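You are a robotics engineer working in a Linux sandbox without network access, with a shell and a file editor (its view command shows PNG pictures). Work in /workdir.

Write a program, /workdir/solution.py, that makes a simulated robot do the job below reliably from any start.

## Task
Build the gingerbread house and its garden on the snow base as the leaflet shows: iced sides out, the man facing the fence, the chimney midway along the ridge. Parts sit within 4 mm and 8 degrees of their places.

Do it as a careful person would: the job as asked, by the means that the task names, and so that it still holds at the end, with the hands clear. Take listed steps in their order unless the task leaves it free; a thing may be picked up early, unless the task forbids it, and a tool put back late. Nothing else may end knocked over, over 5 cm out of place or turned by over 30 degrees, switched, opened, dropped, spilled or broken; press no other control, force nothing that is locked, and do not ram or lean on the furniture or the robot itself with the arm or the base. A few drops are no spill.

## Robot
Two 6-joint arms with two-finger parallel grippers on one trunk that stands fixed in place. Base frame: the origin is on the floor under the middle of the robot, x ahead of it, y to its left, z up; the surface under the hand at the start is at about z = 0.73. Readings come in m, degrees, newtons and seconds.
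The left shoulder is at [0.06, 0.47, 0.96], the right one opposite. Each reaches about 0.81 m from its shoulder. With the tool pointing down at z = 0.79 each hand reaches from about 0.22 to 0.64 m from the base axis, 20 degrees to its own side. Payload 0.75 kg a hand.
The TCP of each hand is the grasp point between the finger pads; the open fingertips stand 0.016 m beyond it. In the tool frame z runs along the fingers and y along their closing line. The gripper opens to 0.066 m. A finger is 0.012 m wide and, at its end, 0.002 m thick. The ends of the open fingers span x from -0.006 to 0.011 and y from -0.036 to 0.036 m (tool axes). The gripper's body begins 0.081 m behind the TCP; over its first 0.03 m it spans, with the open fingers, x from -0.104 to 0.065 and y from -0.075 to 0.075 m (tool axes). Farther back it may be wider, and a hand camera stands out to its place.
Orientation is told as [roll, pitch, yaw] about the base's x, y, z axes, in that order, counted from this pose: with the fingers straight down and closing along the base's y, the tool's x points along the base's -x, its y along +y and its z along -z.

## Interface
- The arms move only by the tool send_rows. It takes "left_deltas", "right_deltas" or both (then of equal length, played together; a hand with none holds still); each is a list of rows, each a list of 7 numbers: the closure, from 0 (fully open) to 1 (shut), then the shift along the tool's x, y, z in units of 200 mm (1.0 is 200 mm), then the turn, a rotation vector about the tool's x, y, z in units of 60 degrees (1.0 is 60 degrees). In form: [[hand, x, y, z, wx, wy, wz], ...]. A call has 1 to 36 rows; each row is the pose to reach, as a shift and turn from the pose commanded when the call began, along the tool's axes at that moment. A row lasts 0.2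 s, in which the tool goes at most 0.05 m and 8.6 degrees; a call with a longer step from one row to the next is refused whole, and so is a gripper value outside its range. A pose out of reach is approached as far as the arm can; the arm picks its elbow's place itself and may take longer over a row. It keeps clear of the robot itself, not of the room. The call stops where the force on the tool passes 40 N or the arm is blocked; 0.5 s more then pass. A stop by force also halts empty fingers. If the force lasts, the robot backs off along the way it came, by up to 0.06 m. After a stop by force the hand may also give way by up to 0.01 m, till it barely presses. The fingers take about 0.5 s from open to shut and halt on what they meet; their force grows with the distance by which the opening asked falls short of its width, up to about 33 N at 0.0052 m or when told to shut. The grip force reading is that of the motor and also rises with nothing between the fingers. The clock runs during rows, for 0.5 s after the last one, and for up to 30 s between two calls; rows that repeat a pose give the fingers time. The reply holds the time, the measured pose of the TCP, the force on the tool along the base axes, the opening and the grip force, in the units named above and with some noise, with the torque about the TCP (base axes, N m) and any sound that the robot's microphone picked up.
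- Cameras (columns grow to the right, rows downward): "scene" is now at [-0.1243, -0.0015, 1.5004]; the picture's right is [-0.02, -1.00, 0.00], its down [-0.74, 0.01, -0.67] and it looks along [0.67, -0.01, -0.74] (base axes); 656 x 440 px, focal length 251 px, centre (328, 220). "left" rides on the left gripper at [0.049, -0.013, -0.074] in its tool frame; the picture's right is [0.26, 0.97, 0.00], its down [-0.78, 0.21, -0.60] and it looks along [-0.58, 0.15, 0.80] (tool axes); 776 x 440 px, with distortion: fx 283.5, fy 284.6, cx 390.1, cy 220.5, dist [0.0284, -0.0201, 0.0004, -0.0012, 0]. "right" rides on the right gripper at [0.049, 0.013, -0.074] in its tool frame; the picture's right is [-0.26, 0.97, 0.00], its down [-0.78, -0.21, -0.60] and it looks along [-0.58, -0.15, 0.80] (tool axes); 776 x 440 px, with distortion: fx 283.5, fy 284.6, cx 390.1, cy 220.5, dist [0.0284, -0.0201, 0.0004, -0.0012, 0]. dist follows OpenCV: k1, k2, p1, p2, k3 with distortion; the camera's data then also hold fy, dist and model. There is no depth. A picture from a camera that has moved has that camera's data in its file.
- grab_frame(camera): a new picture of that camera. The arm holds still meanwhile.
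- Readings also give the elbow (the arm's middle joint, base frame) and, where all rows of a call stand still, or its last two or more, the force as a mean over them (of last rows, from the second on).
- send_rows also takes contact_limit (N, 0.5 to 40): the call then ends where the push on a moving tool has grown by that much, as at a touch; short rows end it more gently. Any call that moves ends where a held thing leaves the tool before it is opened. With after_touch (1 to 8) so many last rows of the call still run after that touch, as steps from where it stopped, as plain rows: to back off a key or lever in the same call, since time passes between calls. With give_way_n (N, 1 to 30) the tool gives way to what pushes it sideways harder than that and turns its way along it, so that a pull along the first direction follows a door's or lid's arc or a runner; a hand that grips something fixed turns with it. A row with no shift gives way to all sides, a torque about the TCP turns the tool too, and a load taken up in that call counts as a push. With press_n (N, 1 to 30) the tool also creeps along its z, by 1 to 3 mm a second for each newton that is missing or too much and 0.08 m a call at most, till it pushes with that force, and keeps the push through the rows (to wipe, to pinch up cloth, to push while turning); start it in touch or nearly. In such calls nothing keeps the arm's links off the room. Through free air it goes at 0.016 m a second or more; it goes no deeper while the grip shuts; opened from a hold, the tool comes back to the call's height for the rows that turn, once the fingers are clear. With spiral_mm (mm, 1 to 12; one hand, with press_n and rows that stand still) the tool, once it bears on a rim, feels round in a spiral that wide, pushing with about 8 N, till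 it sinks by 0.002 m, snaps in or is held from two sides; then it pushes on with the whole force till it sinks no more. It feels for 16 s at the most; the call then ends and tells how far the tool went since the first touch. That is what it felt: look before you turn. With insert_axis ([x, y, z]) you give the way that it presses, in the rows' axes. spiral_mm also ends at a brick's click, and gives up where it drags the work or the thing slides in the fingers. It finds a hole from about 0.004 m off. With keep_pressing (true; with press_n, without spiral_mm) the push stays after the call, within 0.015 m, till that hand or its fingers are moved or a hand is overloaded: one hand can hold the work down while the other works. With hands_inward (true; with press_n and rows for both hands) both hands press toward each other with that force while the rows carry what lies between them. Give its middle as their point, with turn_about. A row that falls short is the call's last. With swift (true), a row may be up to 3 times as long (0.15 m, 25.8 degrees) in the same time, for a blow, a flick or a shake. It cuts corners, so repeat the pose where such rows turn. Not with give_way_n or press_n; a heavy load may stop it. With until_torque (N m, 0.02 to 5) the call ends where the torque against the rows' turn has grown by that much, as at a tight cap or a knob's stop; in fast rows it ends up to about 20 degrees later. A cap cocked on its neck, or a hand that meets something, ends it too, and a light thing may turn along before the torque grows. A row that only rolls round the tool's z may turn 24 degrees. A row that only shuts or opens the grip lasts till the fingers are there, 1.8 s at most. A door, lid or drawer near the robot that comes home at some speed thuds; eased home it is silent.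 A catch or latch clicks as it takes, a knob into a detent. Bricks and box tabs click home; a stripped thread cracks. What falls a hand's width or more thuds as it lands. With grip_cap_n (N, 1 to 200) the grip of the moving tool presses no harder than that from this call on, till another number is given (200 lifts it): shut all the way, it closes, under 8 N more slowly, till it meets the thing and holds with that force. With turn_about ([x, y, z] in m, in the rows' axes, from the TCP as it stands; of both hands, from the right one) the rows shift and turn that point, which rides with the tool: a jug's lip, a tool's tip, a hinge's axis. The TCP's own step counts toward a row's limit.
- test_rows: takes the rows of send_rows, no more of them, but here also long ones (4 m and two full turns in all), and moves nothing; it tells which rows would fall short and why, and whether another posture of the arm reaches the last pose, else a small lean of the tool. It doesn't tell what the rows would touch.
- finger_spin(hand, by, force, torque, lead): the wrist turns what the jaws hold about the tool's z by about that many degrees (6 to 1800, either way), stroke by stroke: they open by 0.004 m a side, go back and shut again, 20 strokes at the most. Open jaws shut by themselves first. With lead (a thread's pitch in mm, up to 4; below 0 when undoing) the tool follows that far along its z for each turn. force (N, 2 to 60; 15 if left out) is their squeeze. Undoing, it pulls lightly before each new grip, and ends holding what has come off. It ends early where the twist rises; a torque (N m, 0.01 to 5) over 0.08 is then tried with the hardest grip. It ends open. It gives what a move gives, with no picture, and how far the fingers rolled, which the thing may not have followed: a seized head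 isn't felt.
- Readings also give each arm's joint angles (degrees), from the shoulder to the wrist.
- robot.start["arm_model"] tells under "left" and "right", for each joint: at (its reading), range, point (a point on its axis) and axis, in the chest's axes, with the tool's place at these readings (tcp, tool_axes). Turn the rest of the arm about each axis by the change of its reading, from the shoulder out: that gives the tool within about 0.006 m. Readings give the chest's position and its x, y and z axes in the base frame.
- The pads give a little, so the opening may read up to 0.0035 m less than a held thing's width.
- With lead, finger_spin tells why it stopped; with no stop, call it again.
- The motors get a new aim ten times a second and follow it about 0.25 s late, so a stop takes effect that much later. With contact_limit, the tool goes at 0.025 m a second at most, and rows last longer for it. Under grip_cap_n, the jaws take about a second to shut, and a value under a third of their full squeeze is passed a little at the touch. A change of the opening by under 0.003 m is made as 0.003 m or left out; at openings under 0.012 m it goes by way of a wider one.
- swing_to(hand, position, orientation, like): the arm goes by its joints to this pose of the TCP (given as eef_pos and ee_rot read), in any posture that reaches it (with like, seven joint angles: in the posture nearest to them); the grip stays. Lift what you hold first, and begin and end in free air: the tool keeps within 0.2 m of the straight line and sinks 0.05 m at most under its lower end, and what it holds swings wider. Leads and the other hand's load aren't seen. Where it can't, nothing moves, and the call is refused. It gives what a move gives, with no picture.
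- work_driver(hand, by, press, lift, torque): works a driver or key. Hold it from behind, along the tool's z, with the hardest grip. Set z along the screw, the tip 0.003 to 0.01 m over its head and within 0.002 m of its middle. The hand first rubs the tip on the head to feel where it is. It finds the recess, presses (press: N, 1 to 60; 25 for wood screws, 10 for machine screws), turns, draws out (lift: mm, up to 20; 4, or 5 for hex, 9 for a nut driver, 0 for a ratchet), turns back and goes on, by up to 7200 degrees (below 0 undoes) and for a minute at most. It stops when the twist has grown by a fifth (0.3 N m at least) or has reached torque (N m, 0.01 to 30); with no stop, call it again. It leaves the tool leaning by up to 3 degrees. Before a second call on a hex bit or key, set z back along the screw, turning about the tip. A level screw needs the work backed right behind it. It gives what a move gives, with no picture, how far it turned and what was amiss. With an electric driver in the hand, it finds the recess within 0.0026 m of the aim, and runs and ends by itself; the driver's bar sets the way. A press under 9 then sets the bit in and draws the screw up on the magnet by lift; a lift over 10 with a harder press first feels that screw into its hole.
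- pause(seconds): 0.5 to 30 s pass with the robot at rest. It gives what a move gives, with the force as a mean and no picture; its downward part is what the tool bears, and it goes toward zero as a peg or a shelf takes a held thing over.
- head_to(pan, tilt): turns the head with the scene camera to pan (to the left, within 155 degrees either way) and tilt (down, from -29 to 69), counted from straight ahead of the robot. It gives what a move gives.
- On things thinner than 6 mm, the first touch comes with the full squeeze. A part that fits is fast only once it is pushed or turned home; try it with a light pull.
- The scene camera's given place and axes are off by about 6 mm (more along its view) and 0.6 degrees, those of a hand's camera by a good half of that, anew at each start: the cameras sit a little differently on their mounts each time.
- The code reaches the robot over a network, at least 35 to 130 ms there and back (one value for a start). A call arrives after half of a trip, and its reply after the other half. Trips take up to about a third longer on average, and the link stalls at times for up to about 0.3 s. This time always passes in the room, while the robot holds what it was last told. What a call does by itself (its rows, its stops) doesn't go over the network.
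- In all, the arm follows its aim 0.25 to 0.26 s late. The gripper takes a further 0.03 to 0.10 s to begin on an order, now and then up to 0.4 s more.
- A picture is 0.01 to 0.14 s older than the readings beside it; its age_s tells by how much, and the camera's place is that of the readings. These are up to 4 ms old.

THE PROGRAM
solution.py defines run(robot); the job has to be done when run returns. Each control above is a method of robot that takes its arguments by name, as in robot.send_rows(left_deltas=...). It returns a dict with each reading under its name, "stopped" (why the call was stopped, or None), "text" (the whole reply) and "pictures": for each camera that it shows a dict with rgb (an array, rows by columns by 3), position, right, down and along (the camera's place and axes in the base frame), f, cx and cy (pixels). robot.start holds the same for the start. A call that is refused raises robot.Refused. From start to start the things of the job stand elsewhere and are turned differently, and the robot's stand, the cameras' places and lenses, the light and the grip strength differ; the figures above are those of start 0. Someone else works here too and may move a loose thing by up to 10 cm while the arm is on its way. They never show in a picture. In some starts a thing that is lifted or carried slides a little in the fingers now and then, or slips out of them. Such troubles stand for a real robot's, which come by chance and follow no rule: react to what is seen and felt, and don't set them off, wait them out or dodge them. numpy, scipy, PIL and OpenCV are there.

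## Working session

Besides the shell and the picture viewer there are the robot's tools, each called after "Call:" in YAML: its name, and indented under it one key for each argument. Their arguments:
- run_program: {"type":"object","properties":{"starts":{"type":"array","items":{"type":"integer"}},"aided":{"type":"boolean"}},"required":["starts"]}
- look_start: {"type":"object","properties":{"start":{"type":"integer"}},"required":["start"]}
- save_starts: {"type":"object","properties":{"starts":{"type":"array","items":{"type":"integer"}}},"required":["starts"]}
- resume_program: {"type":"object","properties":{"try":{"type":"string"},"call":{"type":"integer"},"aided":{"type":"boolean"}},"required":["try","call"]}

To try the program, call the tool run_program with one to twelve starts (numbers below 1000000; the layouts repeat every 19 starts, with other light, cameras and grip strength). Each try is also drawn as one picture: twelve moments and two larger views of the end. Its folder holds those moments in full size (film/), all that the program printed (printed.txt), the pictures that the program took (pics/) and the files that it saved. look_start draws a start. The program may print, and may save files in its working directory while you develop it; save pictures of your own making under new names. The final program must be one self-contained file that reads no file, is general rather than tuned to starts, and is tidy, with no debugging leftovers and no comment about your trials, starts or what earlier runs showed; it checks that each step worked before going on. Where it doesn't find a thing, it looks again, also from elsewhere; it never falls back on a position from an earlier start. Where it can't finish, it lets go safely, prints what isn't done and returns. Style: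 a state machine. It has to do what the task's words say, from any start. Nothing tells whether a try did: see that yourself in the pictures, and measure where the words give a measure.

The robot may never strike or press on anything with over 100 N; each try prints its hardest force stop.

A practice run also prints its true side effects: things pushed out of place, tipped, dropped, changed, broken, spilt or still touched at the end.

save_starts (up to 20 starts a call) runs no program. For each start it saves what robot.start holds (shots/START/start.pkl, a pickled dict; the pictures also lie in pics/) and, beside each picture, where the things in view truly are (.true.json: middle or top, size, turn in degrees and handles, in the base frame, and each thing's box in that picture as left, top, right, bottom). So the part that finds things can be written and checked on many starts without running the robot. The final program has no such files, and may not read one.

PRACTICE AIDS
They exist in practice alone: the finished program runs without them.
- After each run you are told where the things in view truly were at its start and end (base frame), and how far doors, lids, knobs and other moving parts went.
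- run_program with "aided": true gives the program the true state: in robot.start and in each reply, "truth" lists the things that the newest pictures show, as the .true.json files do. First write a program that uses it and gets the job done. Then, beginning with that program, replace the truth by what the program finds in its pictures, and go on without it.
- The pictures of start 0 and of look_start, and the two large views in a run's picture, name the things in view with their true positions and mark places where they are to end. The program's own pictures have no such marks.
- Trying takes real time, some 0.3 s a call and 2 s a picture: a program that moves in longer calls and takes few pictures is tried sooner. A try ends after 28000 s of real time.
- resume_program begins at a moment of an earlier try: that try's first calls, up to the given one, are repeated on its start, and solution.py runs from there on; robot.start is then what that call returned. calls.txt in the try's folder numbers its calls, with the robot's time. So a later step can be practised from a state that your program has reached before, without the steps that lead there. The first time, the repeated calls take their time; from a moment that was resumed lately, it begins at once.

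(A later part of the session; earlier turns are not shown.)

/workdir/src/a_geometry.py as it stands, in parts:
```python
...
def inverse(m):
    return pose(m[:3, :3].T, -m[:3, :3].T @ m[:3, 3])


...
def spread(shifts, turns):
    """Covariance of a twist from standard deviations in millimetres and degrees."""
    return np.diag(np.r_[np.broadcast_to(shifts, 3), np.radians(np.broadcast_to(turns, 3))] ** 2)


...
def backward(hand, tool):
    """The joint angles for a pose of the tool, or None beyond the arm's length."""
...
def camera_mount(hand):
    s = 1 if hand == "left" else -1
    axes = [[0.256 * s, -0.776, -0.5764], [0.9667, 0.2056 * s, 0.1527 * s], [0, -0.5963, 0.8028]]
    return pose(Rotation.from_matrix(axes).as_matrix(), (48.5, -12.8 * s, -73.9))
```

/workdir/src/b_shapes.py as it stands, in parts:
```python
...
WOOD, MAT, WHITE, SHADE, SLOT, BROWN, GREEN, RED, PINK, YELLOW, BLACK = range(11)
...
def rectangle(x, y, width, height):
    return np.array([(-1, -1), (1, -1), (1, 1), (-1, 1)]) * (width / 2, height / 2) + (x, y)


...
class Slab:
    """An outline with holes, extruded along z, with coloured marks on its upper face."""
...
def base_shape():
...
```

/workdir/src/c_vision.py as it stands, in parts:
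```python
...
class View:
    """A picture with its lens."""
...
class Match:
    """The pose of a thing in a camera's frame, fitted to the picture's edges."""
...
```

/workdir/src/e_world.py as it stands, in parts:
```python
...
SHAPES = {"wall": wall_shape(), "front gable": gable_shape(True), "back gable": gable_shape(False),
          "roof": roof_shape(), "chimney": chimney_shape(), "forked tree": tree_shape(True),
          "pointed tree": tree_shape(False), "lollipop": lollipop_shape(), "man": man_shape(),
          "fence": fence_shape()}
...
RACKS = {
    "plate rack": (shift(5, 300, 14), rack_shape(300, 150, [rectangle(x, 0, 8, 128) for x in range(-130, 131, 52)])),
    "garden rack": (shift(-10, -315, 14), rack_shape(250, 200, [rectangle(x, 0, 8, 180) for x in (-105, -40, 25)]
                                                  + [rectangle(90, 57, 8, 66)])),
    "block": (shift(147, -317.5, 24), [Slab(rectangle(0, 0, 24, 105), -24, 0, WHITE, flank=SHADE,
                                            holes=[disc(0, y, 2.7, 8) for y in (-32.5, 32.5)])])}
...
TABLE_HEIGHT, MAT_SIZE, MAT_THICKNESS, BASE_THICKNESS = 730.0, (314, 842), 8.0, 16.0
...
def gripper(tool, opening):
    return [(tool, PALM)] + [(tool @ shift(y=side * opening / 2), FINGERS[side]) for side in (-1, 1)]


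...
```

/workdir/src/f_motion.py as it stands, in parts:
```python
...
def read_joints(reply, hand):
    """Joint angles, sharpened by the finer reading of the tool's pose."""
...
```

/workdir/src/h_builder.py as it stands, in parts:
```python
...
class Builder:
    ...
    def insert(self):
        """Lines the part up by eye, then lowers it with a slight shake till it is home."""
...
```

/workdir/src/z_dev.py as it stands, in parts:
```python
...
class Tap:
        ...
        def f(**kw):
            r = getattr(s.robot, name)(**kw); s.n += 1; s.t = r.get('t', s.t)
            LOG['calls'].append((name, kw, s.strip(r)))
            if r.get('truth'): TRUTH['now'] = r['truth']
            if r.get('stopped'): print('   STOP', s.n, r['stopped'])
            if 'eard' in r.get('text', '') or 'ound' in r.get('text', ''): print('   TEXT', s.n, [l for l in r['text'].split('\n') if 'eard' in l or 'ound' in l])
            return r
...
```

View /workdir/tmp/m.png

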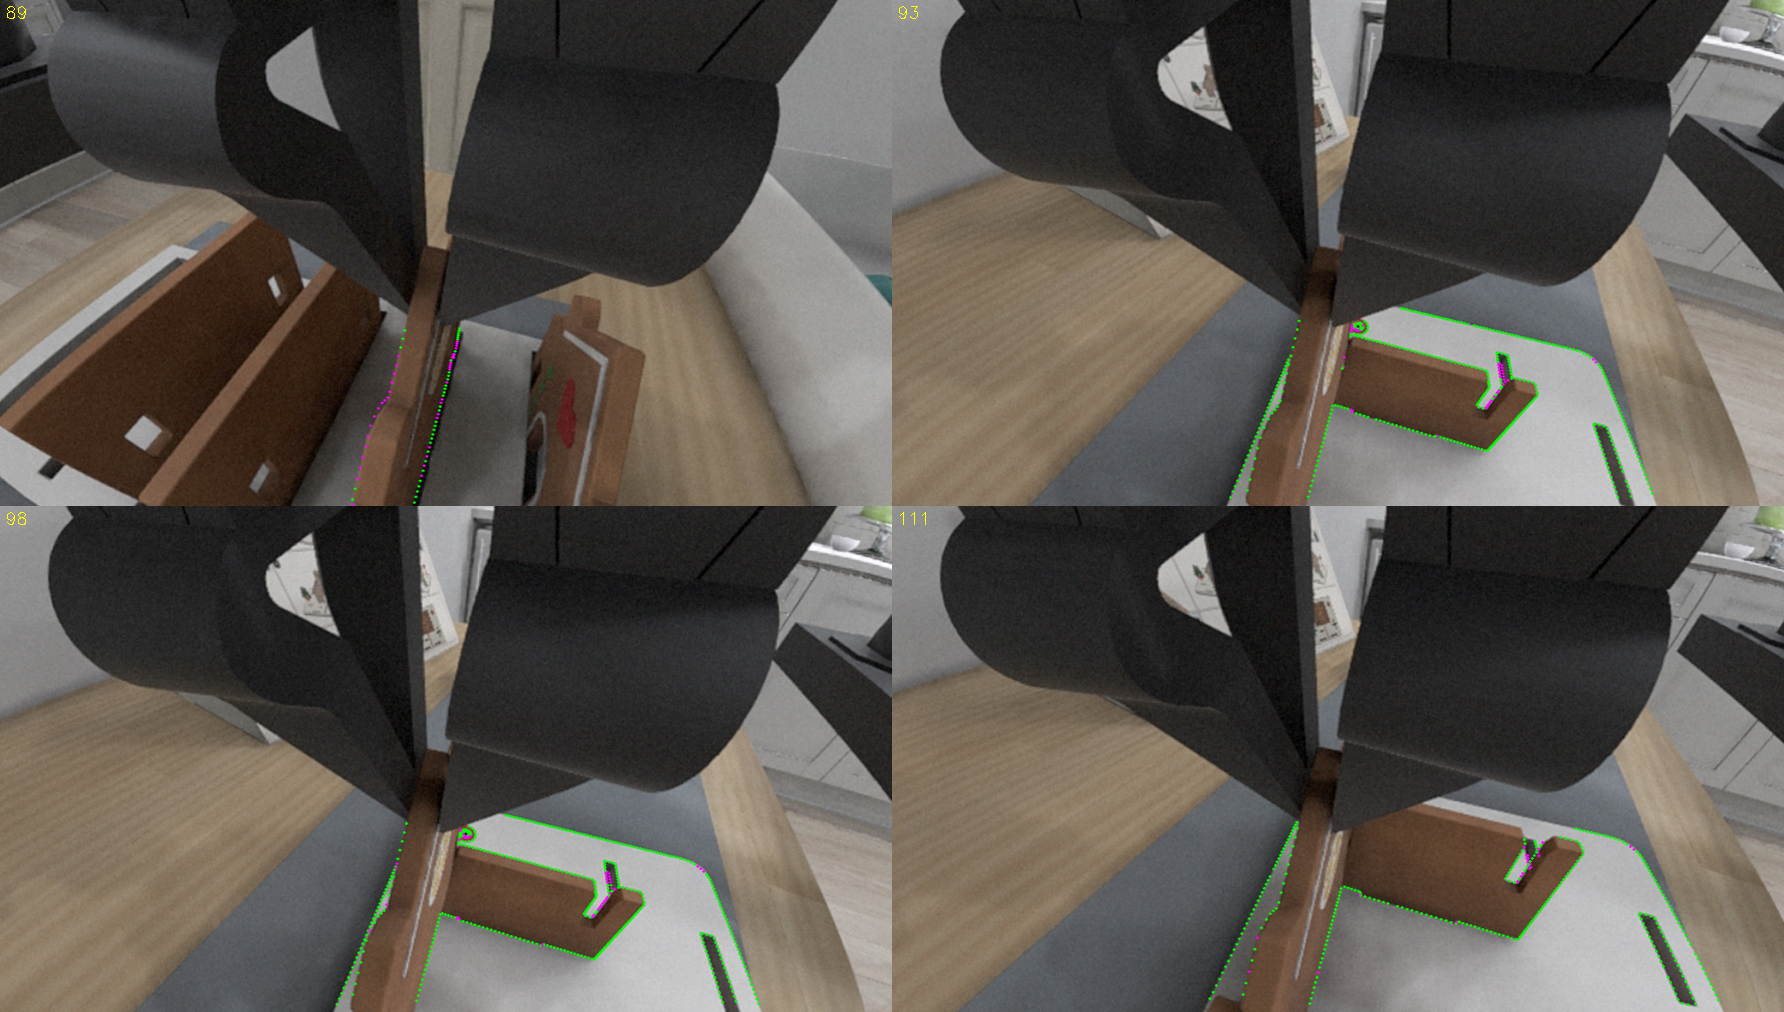

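```bash
cd /workdir && grep -E "^(INSPECT|APPROACH|CHOOSE) \[(back|front|left roof)" runs/012_start5/printed.txt; grep -E "#.* (back|front) gable" runs/012_start5/printed.txt | cut -c1-60 | awk '{print $1,$2,$5,$6}' | tr '\n' ';'
```

```text
APPROACH [back gable] call 80 t=143 real=227
INSPECT [back gable] call 112 t=197 real=336
CHOOSE [back gable] call 115 t=200 real=341
APPROACH [front gable] call 115 t=200 real=341
INSPECT [front gable] call 136 t=233 real=409
CHOOSE [front gable] call 139 t=236 real=414
APPROACH [left roof panel] call 139 t=236 real=414
INSPECT [left roof panel] call 158 t=266 real=462
CHOOSE [left roof panel] call 161 t=270 real=467
#82 back q0.80 s20/29;#84 back q0.76 s25/36;#89 back q0.57 s22/38;#91 back q0.89 s30/34;#93 back q0.79 s25/32;#98 back q0.82 s28/35;#100 back q0.88 s29/33;#105 back q0.91 s28/32;#110 back q0.74 s24/33;#113 back q0.77 s23/29;#115 back q0.83 s31/41;#117 front q0.75 s29/38;#119 front q0.66 s28/37;#126 front q0.76 s27/35;#128 front q0.77 s22/29;#130 front q0.83 s23/28;#134 front q0.82 s24/29;#137 front q0.68 s21/32;#139 front q0.64 s29/52;#150 back q0.74 s16/21;#150 front q0.95 s18/18;#152 back q0.78 s14/18;#152 front q0.83 s24/29;#156 back q0.00 s0/3;#156 front q0.76 s31/38;#172 back q0.08 s0/3;#172 front q0.45 s9/18;#174 back q0.00 s0/2;#174 front q0.67 s12/15;#179 back q0.92 s4/4;#179 front q0.34 s5/6;
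```

```bash
cd /workdir && python3 show.py 012_start5 82,115,139,150,161,174 1.15 2
```

```text
(no output)
```

View /workdir/tmp/m.png

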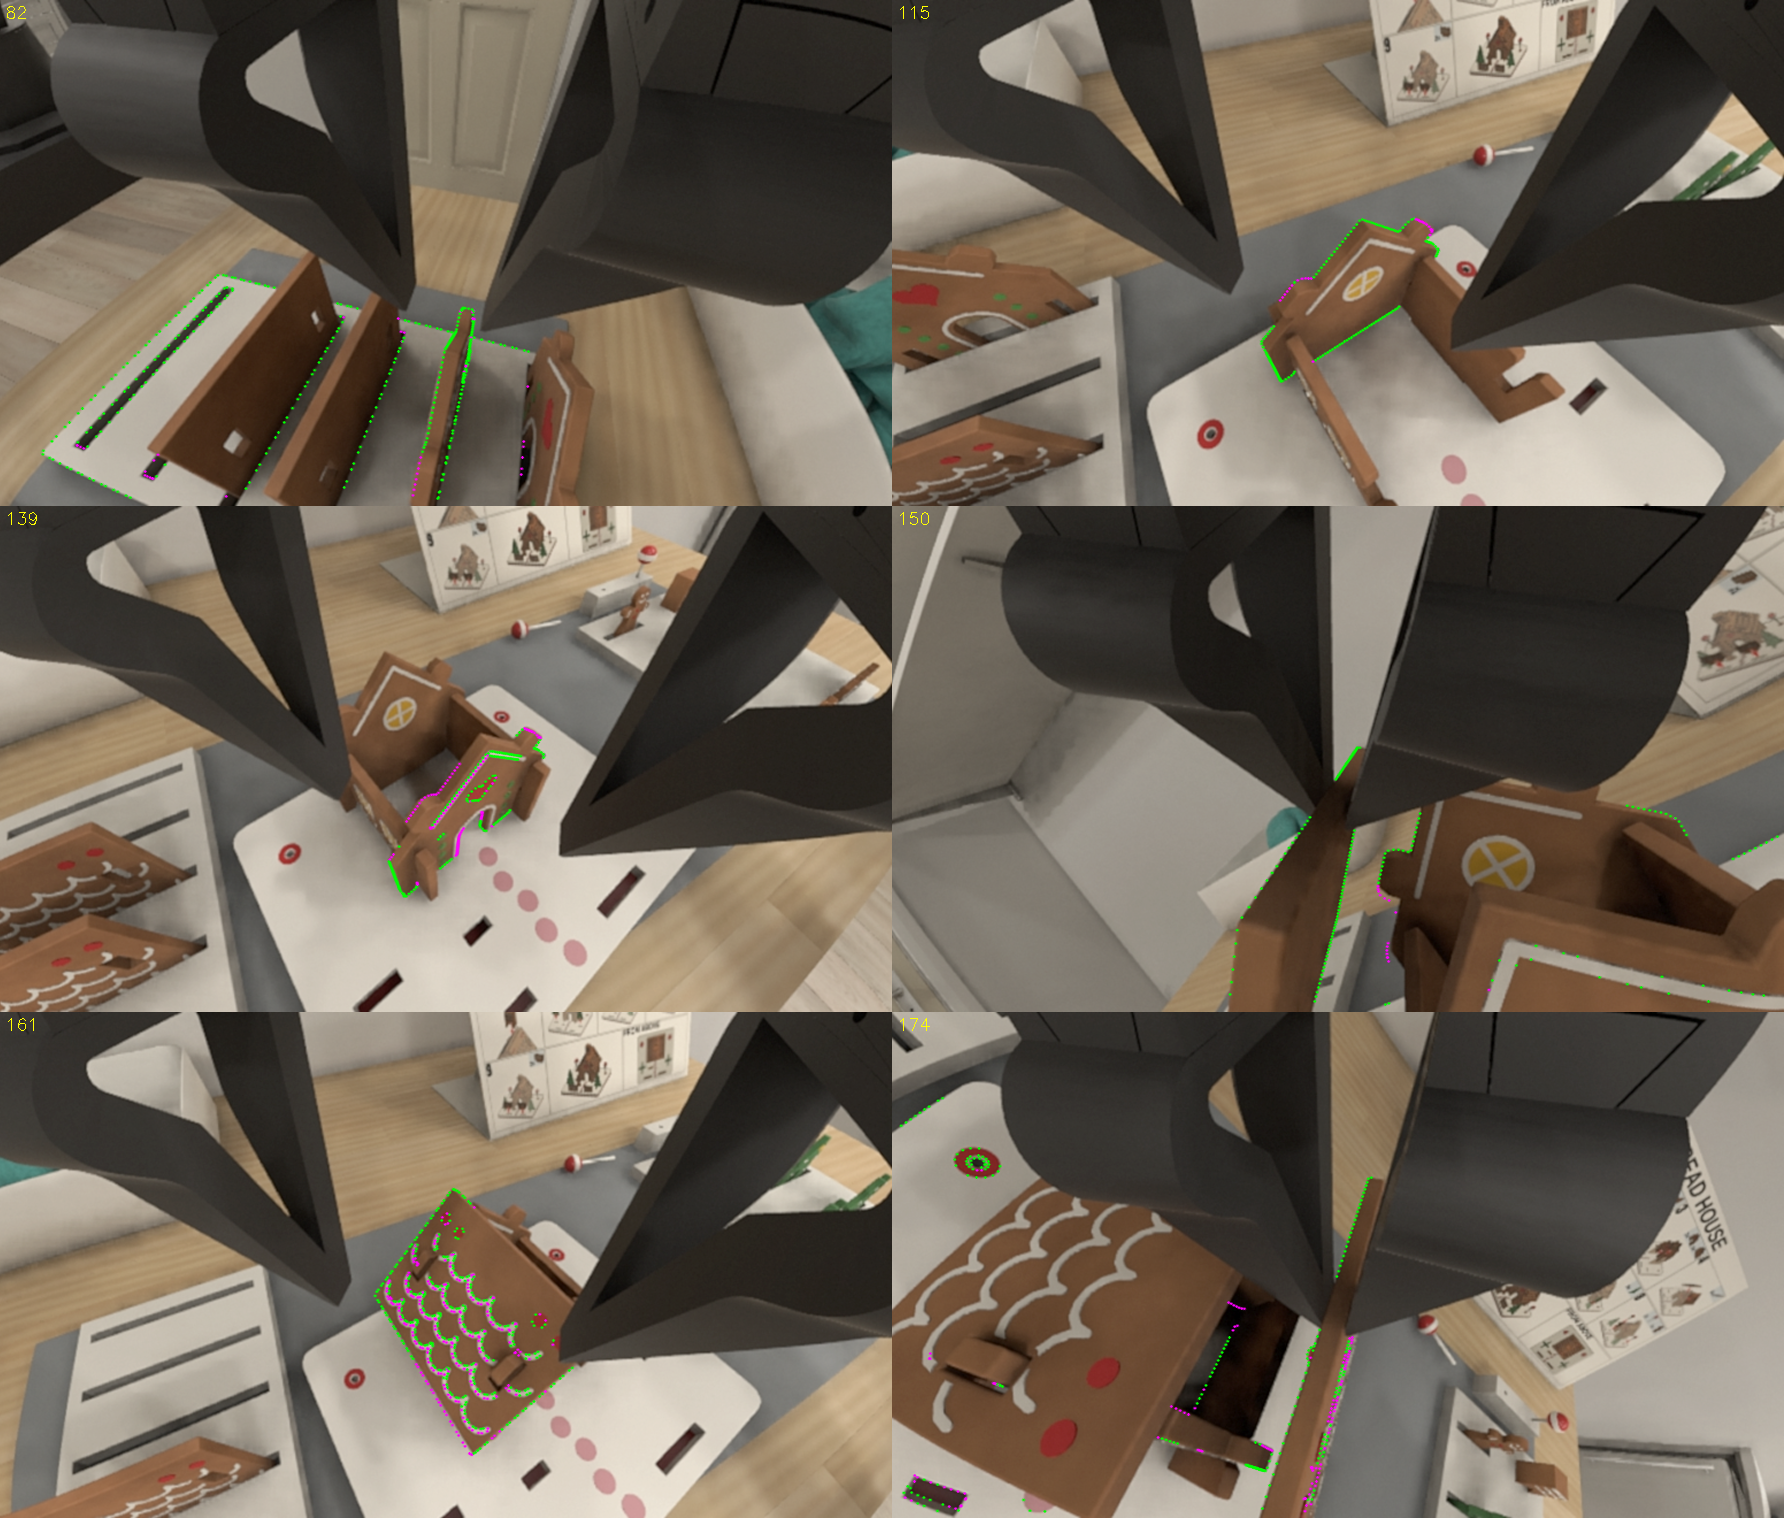

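```bash
cd /workdir && for s in 7 5; do sed -n '/^BRING \[right roof/,/^CHOOSE/p' runs/012_start$s/printed.txt | grep -v " base ok" | cut -c1-100 | head -32; done
```

```text
BRING [right roof panel] call 157 t=250 real=407
      #159 back gable NO q0.41 s2/6 z0.2 [ 0.1 -0.   0.   0.   0.  -0. ]
      #159 front gable ok q0.52 s10/15 z2.3 [-1.9  6.4  1.3 -0.8  1.1 -0.3]
      #159 roof ok q0.66 s21/34 z0.9 [ 0.4 -0.1 -0.   0.1 -0.2  0.8]
    held [ 0.4 -0.2  1.6  3.6 -3.4 -0.5] 5.8
INSERT [right roof panel] call 159 t=257 real=417
      #161 back gable NO q0.35 s1/2 z0.1 [-0.   0.  -0.1 -0.  -0.   0. ]
      #161 front gable ok q0.56 s6/11 z1.7 [ 0.3 -0.1  0.   0.3 -0.1 -0.4]
      #161 roof ok q0.66 s19/29 z0.7 [ 1.7  0.1  0.  -0.  -0.1  0.8]
      seat #162 [ 0.1  1.1 12.6  0.2 -0.3 -0. ] [0.7, -1.1, 0.4]
      seat #164 [-2.5 -1.9  5.1 -0.4 -0.1 -0.2] [0.9, -2.8, 1.6]
      #166 back gable NO q1.00 s3/6 z4.7 [ 1.7 -0.6 -1.3 -1.  -0.1 -1.1]
      #166 front gable NO q0.00 s0/4 z0.0 [-0.4  0.  -0.9 -0.6 -0.1  0.2]
      #166 roof NO q0.06 s1/13 z0.7 [-0.1 -0.   0.1 -0.1  0.1 -0.4]
      seat #166 [-2.9 -1.8  3.6 -0.7 -0.3 -0.3] 
      #168 back gable NO q0.00 s0/1 z0.0 [0. 0. 0. 0. 0. 0.]
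      #168 front gable ok q0.64 s6/6 z1.2 [-1.6 -0.3 -0.1  0.2 -0.5 -1.9]
      #168 roof ok q0.69 s16/27 z0.7 [ 0.9 -1.1  0.9 -1.3 -0.6  1.6]
      seat #169 [-0.8  2.2 13.4  0.2 -0.   0.2] [-3.7, 1.6, -0.3]
      seat #171 [ 1.2 -0.6  5.4 -0.3 -0.5  0.1] [0.0, -1.1, 1.0]
      #173 back gable NO q0.00 s0/6 z0.0 [ 1.5 -0.8 -1.  -0.7 -0.4 -0.3]
      #173 front gable NO q0.00 s0/5 z0.0 [-0. -0.  0.  0. -0. -0.]
      #173 roof NO q0.48 s5/9 z0.4 [ 0.5  0.  -0.   0.  -0.2  0.8]
      seat #173 [-0.1 -0.3  4.7 -0.3 -0.6 -0.1] 
      #175 back gable NO q0.00 s0/2 z0.0 [-0.  0. -0.  0.  0. -0.]
      #175 front gable ok q0.48 s6/12 z1.7 [-0.2  0.2  0.5  0.1  0.3 -0.1]
      #175 roof ok q0.68 s18/24 z0.4 [-0.5  0.1  0.1 -0.   0.1 -0.8]
      seat #176 [ 0.6  1.6 14.3 -0.1 -0.2  0. ] [4.7, -3.1, -2.8]
      seat #178 [-0.7  0.1  5.2 -0.1 -0.4  0.2] [3.0, -2.7, -1.1]
      #180 back gable NO q0.00 s0/6 z0.0 [ 1.3 -1.3 -1.  -0.8 -0.3 -0.9]
      #180 front gable NO q0.32 s2/4 z0.6 [ 0.  -0.   0.2  0.2  0.   0. ]
      #180 roof ok q0.50 s5/10 z0.9 [ 0.5  0.1 -0.1  0.1 -0.2  0.8]
BRING [right roof panel] call 170 t=281 real=484
      #172 back gable NO q0.08 s0/3 z0.2 [ 0.  -0.   0.2 -0.3 -0.2 -0. ]
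      #172 front gable ok q0.45 s9/18 z4.1 [ 2.1  1.1  1.5 -0.   0.  -0.6]
      #172 roof ok q0.87 s34/38 z0.9 [-1.  -0.6 -0.   0.   0.  -0.6]
    held [-0.6 -0.5 -1.   2.5  0.7 -0.3] 5.7
INSERT [right roof panel] call 172 t=288 real=493
      #174 back gable NO q0.00 s0/2 z0.0 [-0. -0.  0.  0.  0.  0.]
      #174 front gable ok q0.67 s12/15 z1.7 [-2.3  4.5  1.1 -0.4  1.1  3.2]
      #174 roof ok q0.84 s32/36 z0.4 [ 0.  -0.1 -0.1  0.1 -0.   0.2]
      seat #175 [ 2.1  1.6 12.1  0.1 -0.1  0.2] [4.6, -2.6, -2.3]
      seat #177 [ 0.  -0.7  3.1 -0.4  0.2  0.1] [5.4, -1.5, -1.6]
      #179 back gable NO q0.92 s4/4 z2.5 [ 1.2 -0.5  0.5 -1.5 -1.  -0.6]
      #179 front gable NO q0.34 s5/6 z2.4 [-0.2  2.1  0.6  0.3  0.1  1.3]
      #179 roof ok q0.69 s12/17 z0.5 [ 0.  -0.1 -0.  -0.  -0.1  0.3]
      seat #179 [-1.1 -0.6  0.5 -0.2  0.3  0.1] 
    held [-0.9 -0.6 -1.3  2.5  1.2 -0.4] 5.7
RELEASE [right roof panel] call 179 t=296 real=513
INSPECT [right roof panel] call 181 t=300 real=524
      #182 roof ok q0.86 s22/24 z1.2 [-1.2 -0.7  0.3  0.  -1.3 -0.2]
      #184 roof ok q0.64 s59/101 z2.5 [ 1.  -1.6  0.8  0.3  0.6 -0.7]
    RESULT right roof panel [2.6 1.3] [-2.7 -1.5  0.2  0.3 -0.9 -0.9]
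CHOOSE [right roof panel] call 184 t=304 real=528
```

```bash
cd /workdir && python3 show.py 012_start4 5,36,81,83 1.15 2; python3 -c "
import pickle
L=pickle.load(open('runs/012_start4/log.pkl','rb'))
for i in range(79,87):
    r=L['calls'][i][2]
    if 'left_opening' in r: print(i+1,r['left_eef_pos'],r['left_ee_rot'],r['left_opening'],r['left_contact_force'],r['left_joint angles'])"; grep -m2 "    base" runs/012_start4/printed.txt | cut -c1-260
```

```text
80 [0.6093, 0.3244, 0.9059] [0.8, -12.4, 89.5] 0.022 [-2.3, 1.4, -1.8] [18.9, 57.2, 0.0, 27.4, -11.7, 100.0, 106.8]
82 [0.6197, 0.3286, 0.8945] [-3.7, -13.2, 90.2] 0.022 [-3.0, 1.2, -0.9] [18.9, 54.2, 0.0, 35.5, -13.6, 91.1, 108.4]
84 [0.6267, 0.3374, 0.855] [-2.1, -10.7, 89.9] 0.022 [0.5, 0.0, 1.1] [16.9, 57.5, 0.0, 36.3, -10.8, 87.4, 107.1]
85 [0.6263, 0.339, 0.8518] [-2.5, -10.2, 90.3] 0.022 [9.3, -3.1, -0.6] [16.6, 56.7, 0.0, 38.5, -10.5, 85.4, 107.5]
86 [0.6255, 0.3385, 0.8524] [-2.2, -10.0, 89.6] 0.008 [5.5, -2.8, -0.3] [16.6, 56.4, 0.0, 38.8, -10.2, 85.5, 106.8]
87 [0.2323, 0.5126, 1.0505] [-3.1, 3.0, -0.1] 0.0057 [0.9, -0.6, 0.6] [-16.3, -32.2, 0.0, 121.4, 2.2, 94.6, -16.2]
    base [ 479.8   20.2  753.6   -0.3    0.1 -131.8] [array([-2. ,  0.6, -0.6,  2.5, -4.2, -2.4]), array([-0.8,  0.4, -0.6, -0.7,  0.2, -3.4])] [{'name': 'snow base', 'centre': [0.471, 0.028, 0.746], 'size': [0.276, 0.224, 0.016], 'yaw': -131.0, 'tilt': 0, 'fo
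    base [454.8  99.6 751.4   0.1   0.2 -96.8] [array([-2.1,  0.7, -0.4,  2.7, -4.4, -2.4]), array([-0.7,  0.4, -0.1, -0.9, -0. , -3. ])] [{'name': 'snow base', 'centre': [0.445, 0.108, 0.746], 'size': [0.276, 0.224, 0.016], 'yaw': -96.0, 'tilt': 0, 'foot_top_
```

View /workdir/tmp/m.png

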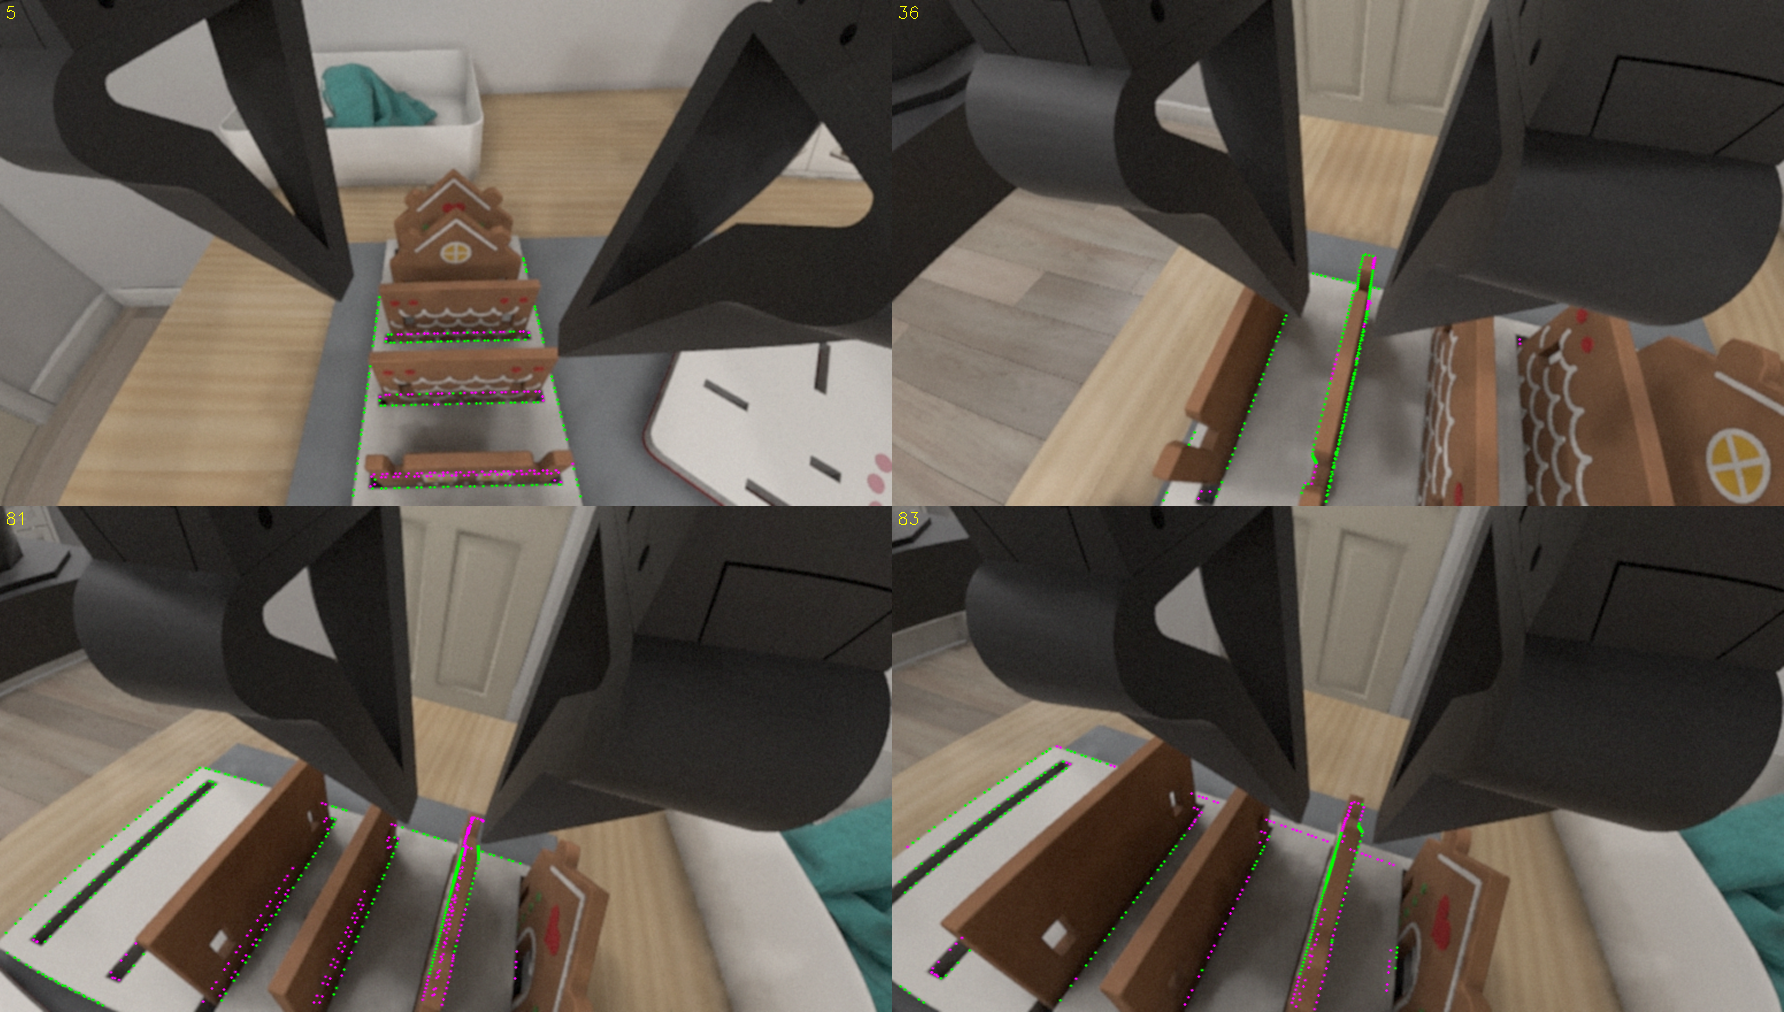

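```bash
cd /workdir && cat >> dev.py <<'E'
import json
class Run:
    def __init__(s,name):
        s.name=name; s.L=pickle.load(open(f'/workdir/runs/{name}/log.pkl','rb')); s.calls=s.L['calls']; s.obs=s.L['obs']
        fs=sorted([f for f in glob.glob(f'/workdir/runs/{name}/pics/*.png') if '/000_' not in f],key=lambda f:int(f.split('/')[-1].split('_')[0]))
        s.files=dict(zip([i+1 for i,c in enumerate(s.calls) if c[0]=='grab_frame'],fs))
    def camera(s,n): return s.calls[n-1][1]['camera']
    def picture(s,n): return dict(s.calls[n-1][2]['pictures'][s.camera(n)],rgb=cv2.imread(s.files[n])[:,:,::-1])
    def view(s,n): return View(s.picture(n))
    def state(s,n): return [x for x in s.L['states'] if x[2]<n][-1][:2]
PIECES=dict(SHAPES,base=base_shape(),mat=[Slab(rectangle(0,0,*MAT_SIZE),-8,0,MAT,step=8)],**{k:v[1] for k,v in RACKS.items()})
def others_of(o): return [(p,PIECES[n]) for n,p in o['others']]+[x for t,op in o['hands'] for x in gripper(t,op)]
E
cat > exp/k1.py <<'E'
import sys; sys.path.insert(0,'.')
from dev import *
out={}
for name in sys.argv[1:]:
    R=Run(name); rows=[]; seg=0
    for o in R.obs:
        if o['name'] not in('base','plate rack','garden rack') or not o['ok'] or R.camera(o['n'])=='scene': continue
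        v=R.view(o['n']); h=R.camera(o['n']); m=Match(v,o['place'],spread(1.5,0.6),PIECES[o['name']],others_of(o),np.random.default_rng(0))
        if m.support<40 or m.quality<0.6: continue
        q=backward(h,v.stated@inverse(camera_mount(h)))
        tr=[t for t in R.calls[o['n']-1][2].get('truth',[]) if 'base' in t['name']]
        prev=[c for c in R.calls[:o['n']] if c[0]=='send_rows' and h+'_deltas' in c[1]][-2:]
        way=np.sign(read_joints(prev[-1][2],h)-read_joints(prev[0][2],h))
        rows.append(dict(n=o['n'],h=h,name=o['name'],q=q,place=m.place,cov=m.covariance,truth=tr[0] if tr else None,state=R.state(o['n']),way=way,guess=o['cam']@o['place']))
    out[name]=rows; print(name,len(rows))
pickle.dump(out,open('tmp/k1.pkl','wb'))
E
time python3 exp/k1.py 012_start2 012_start5 012_start7 012_start18 012_start8 012_start4
```

```text
012_start2 74
012_start5 89
012_start7 72
012_start18 77
012_start8 42
012_start4 25
real	1m9.182s
user	2m5.454s
sys	0m0.661s
```

```bash
cd /workdir && ls && wc -l src/*
```

```text
build.sh
dev.py
dump.py
exp
mont.py
pics
runs
shots
show.py
solution.py
src
start0
sub.py
tmp
  146 src/a_geometry.py
  315 src/b_shapes.py
  198 src/c_vision.py
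   91 src/d_belief.py
  150 src/e_world.py
  161 src/f_motion.py
  307 src/g_planning.py
  250 src/h_builder.py
   91 src/z_dev.py
 1709 total
```

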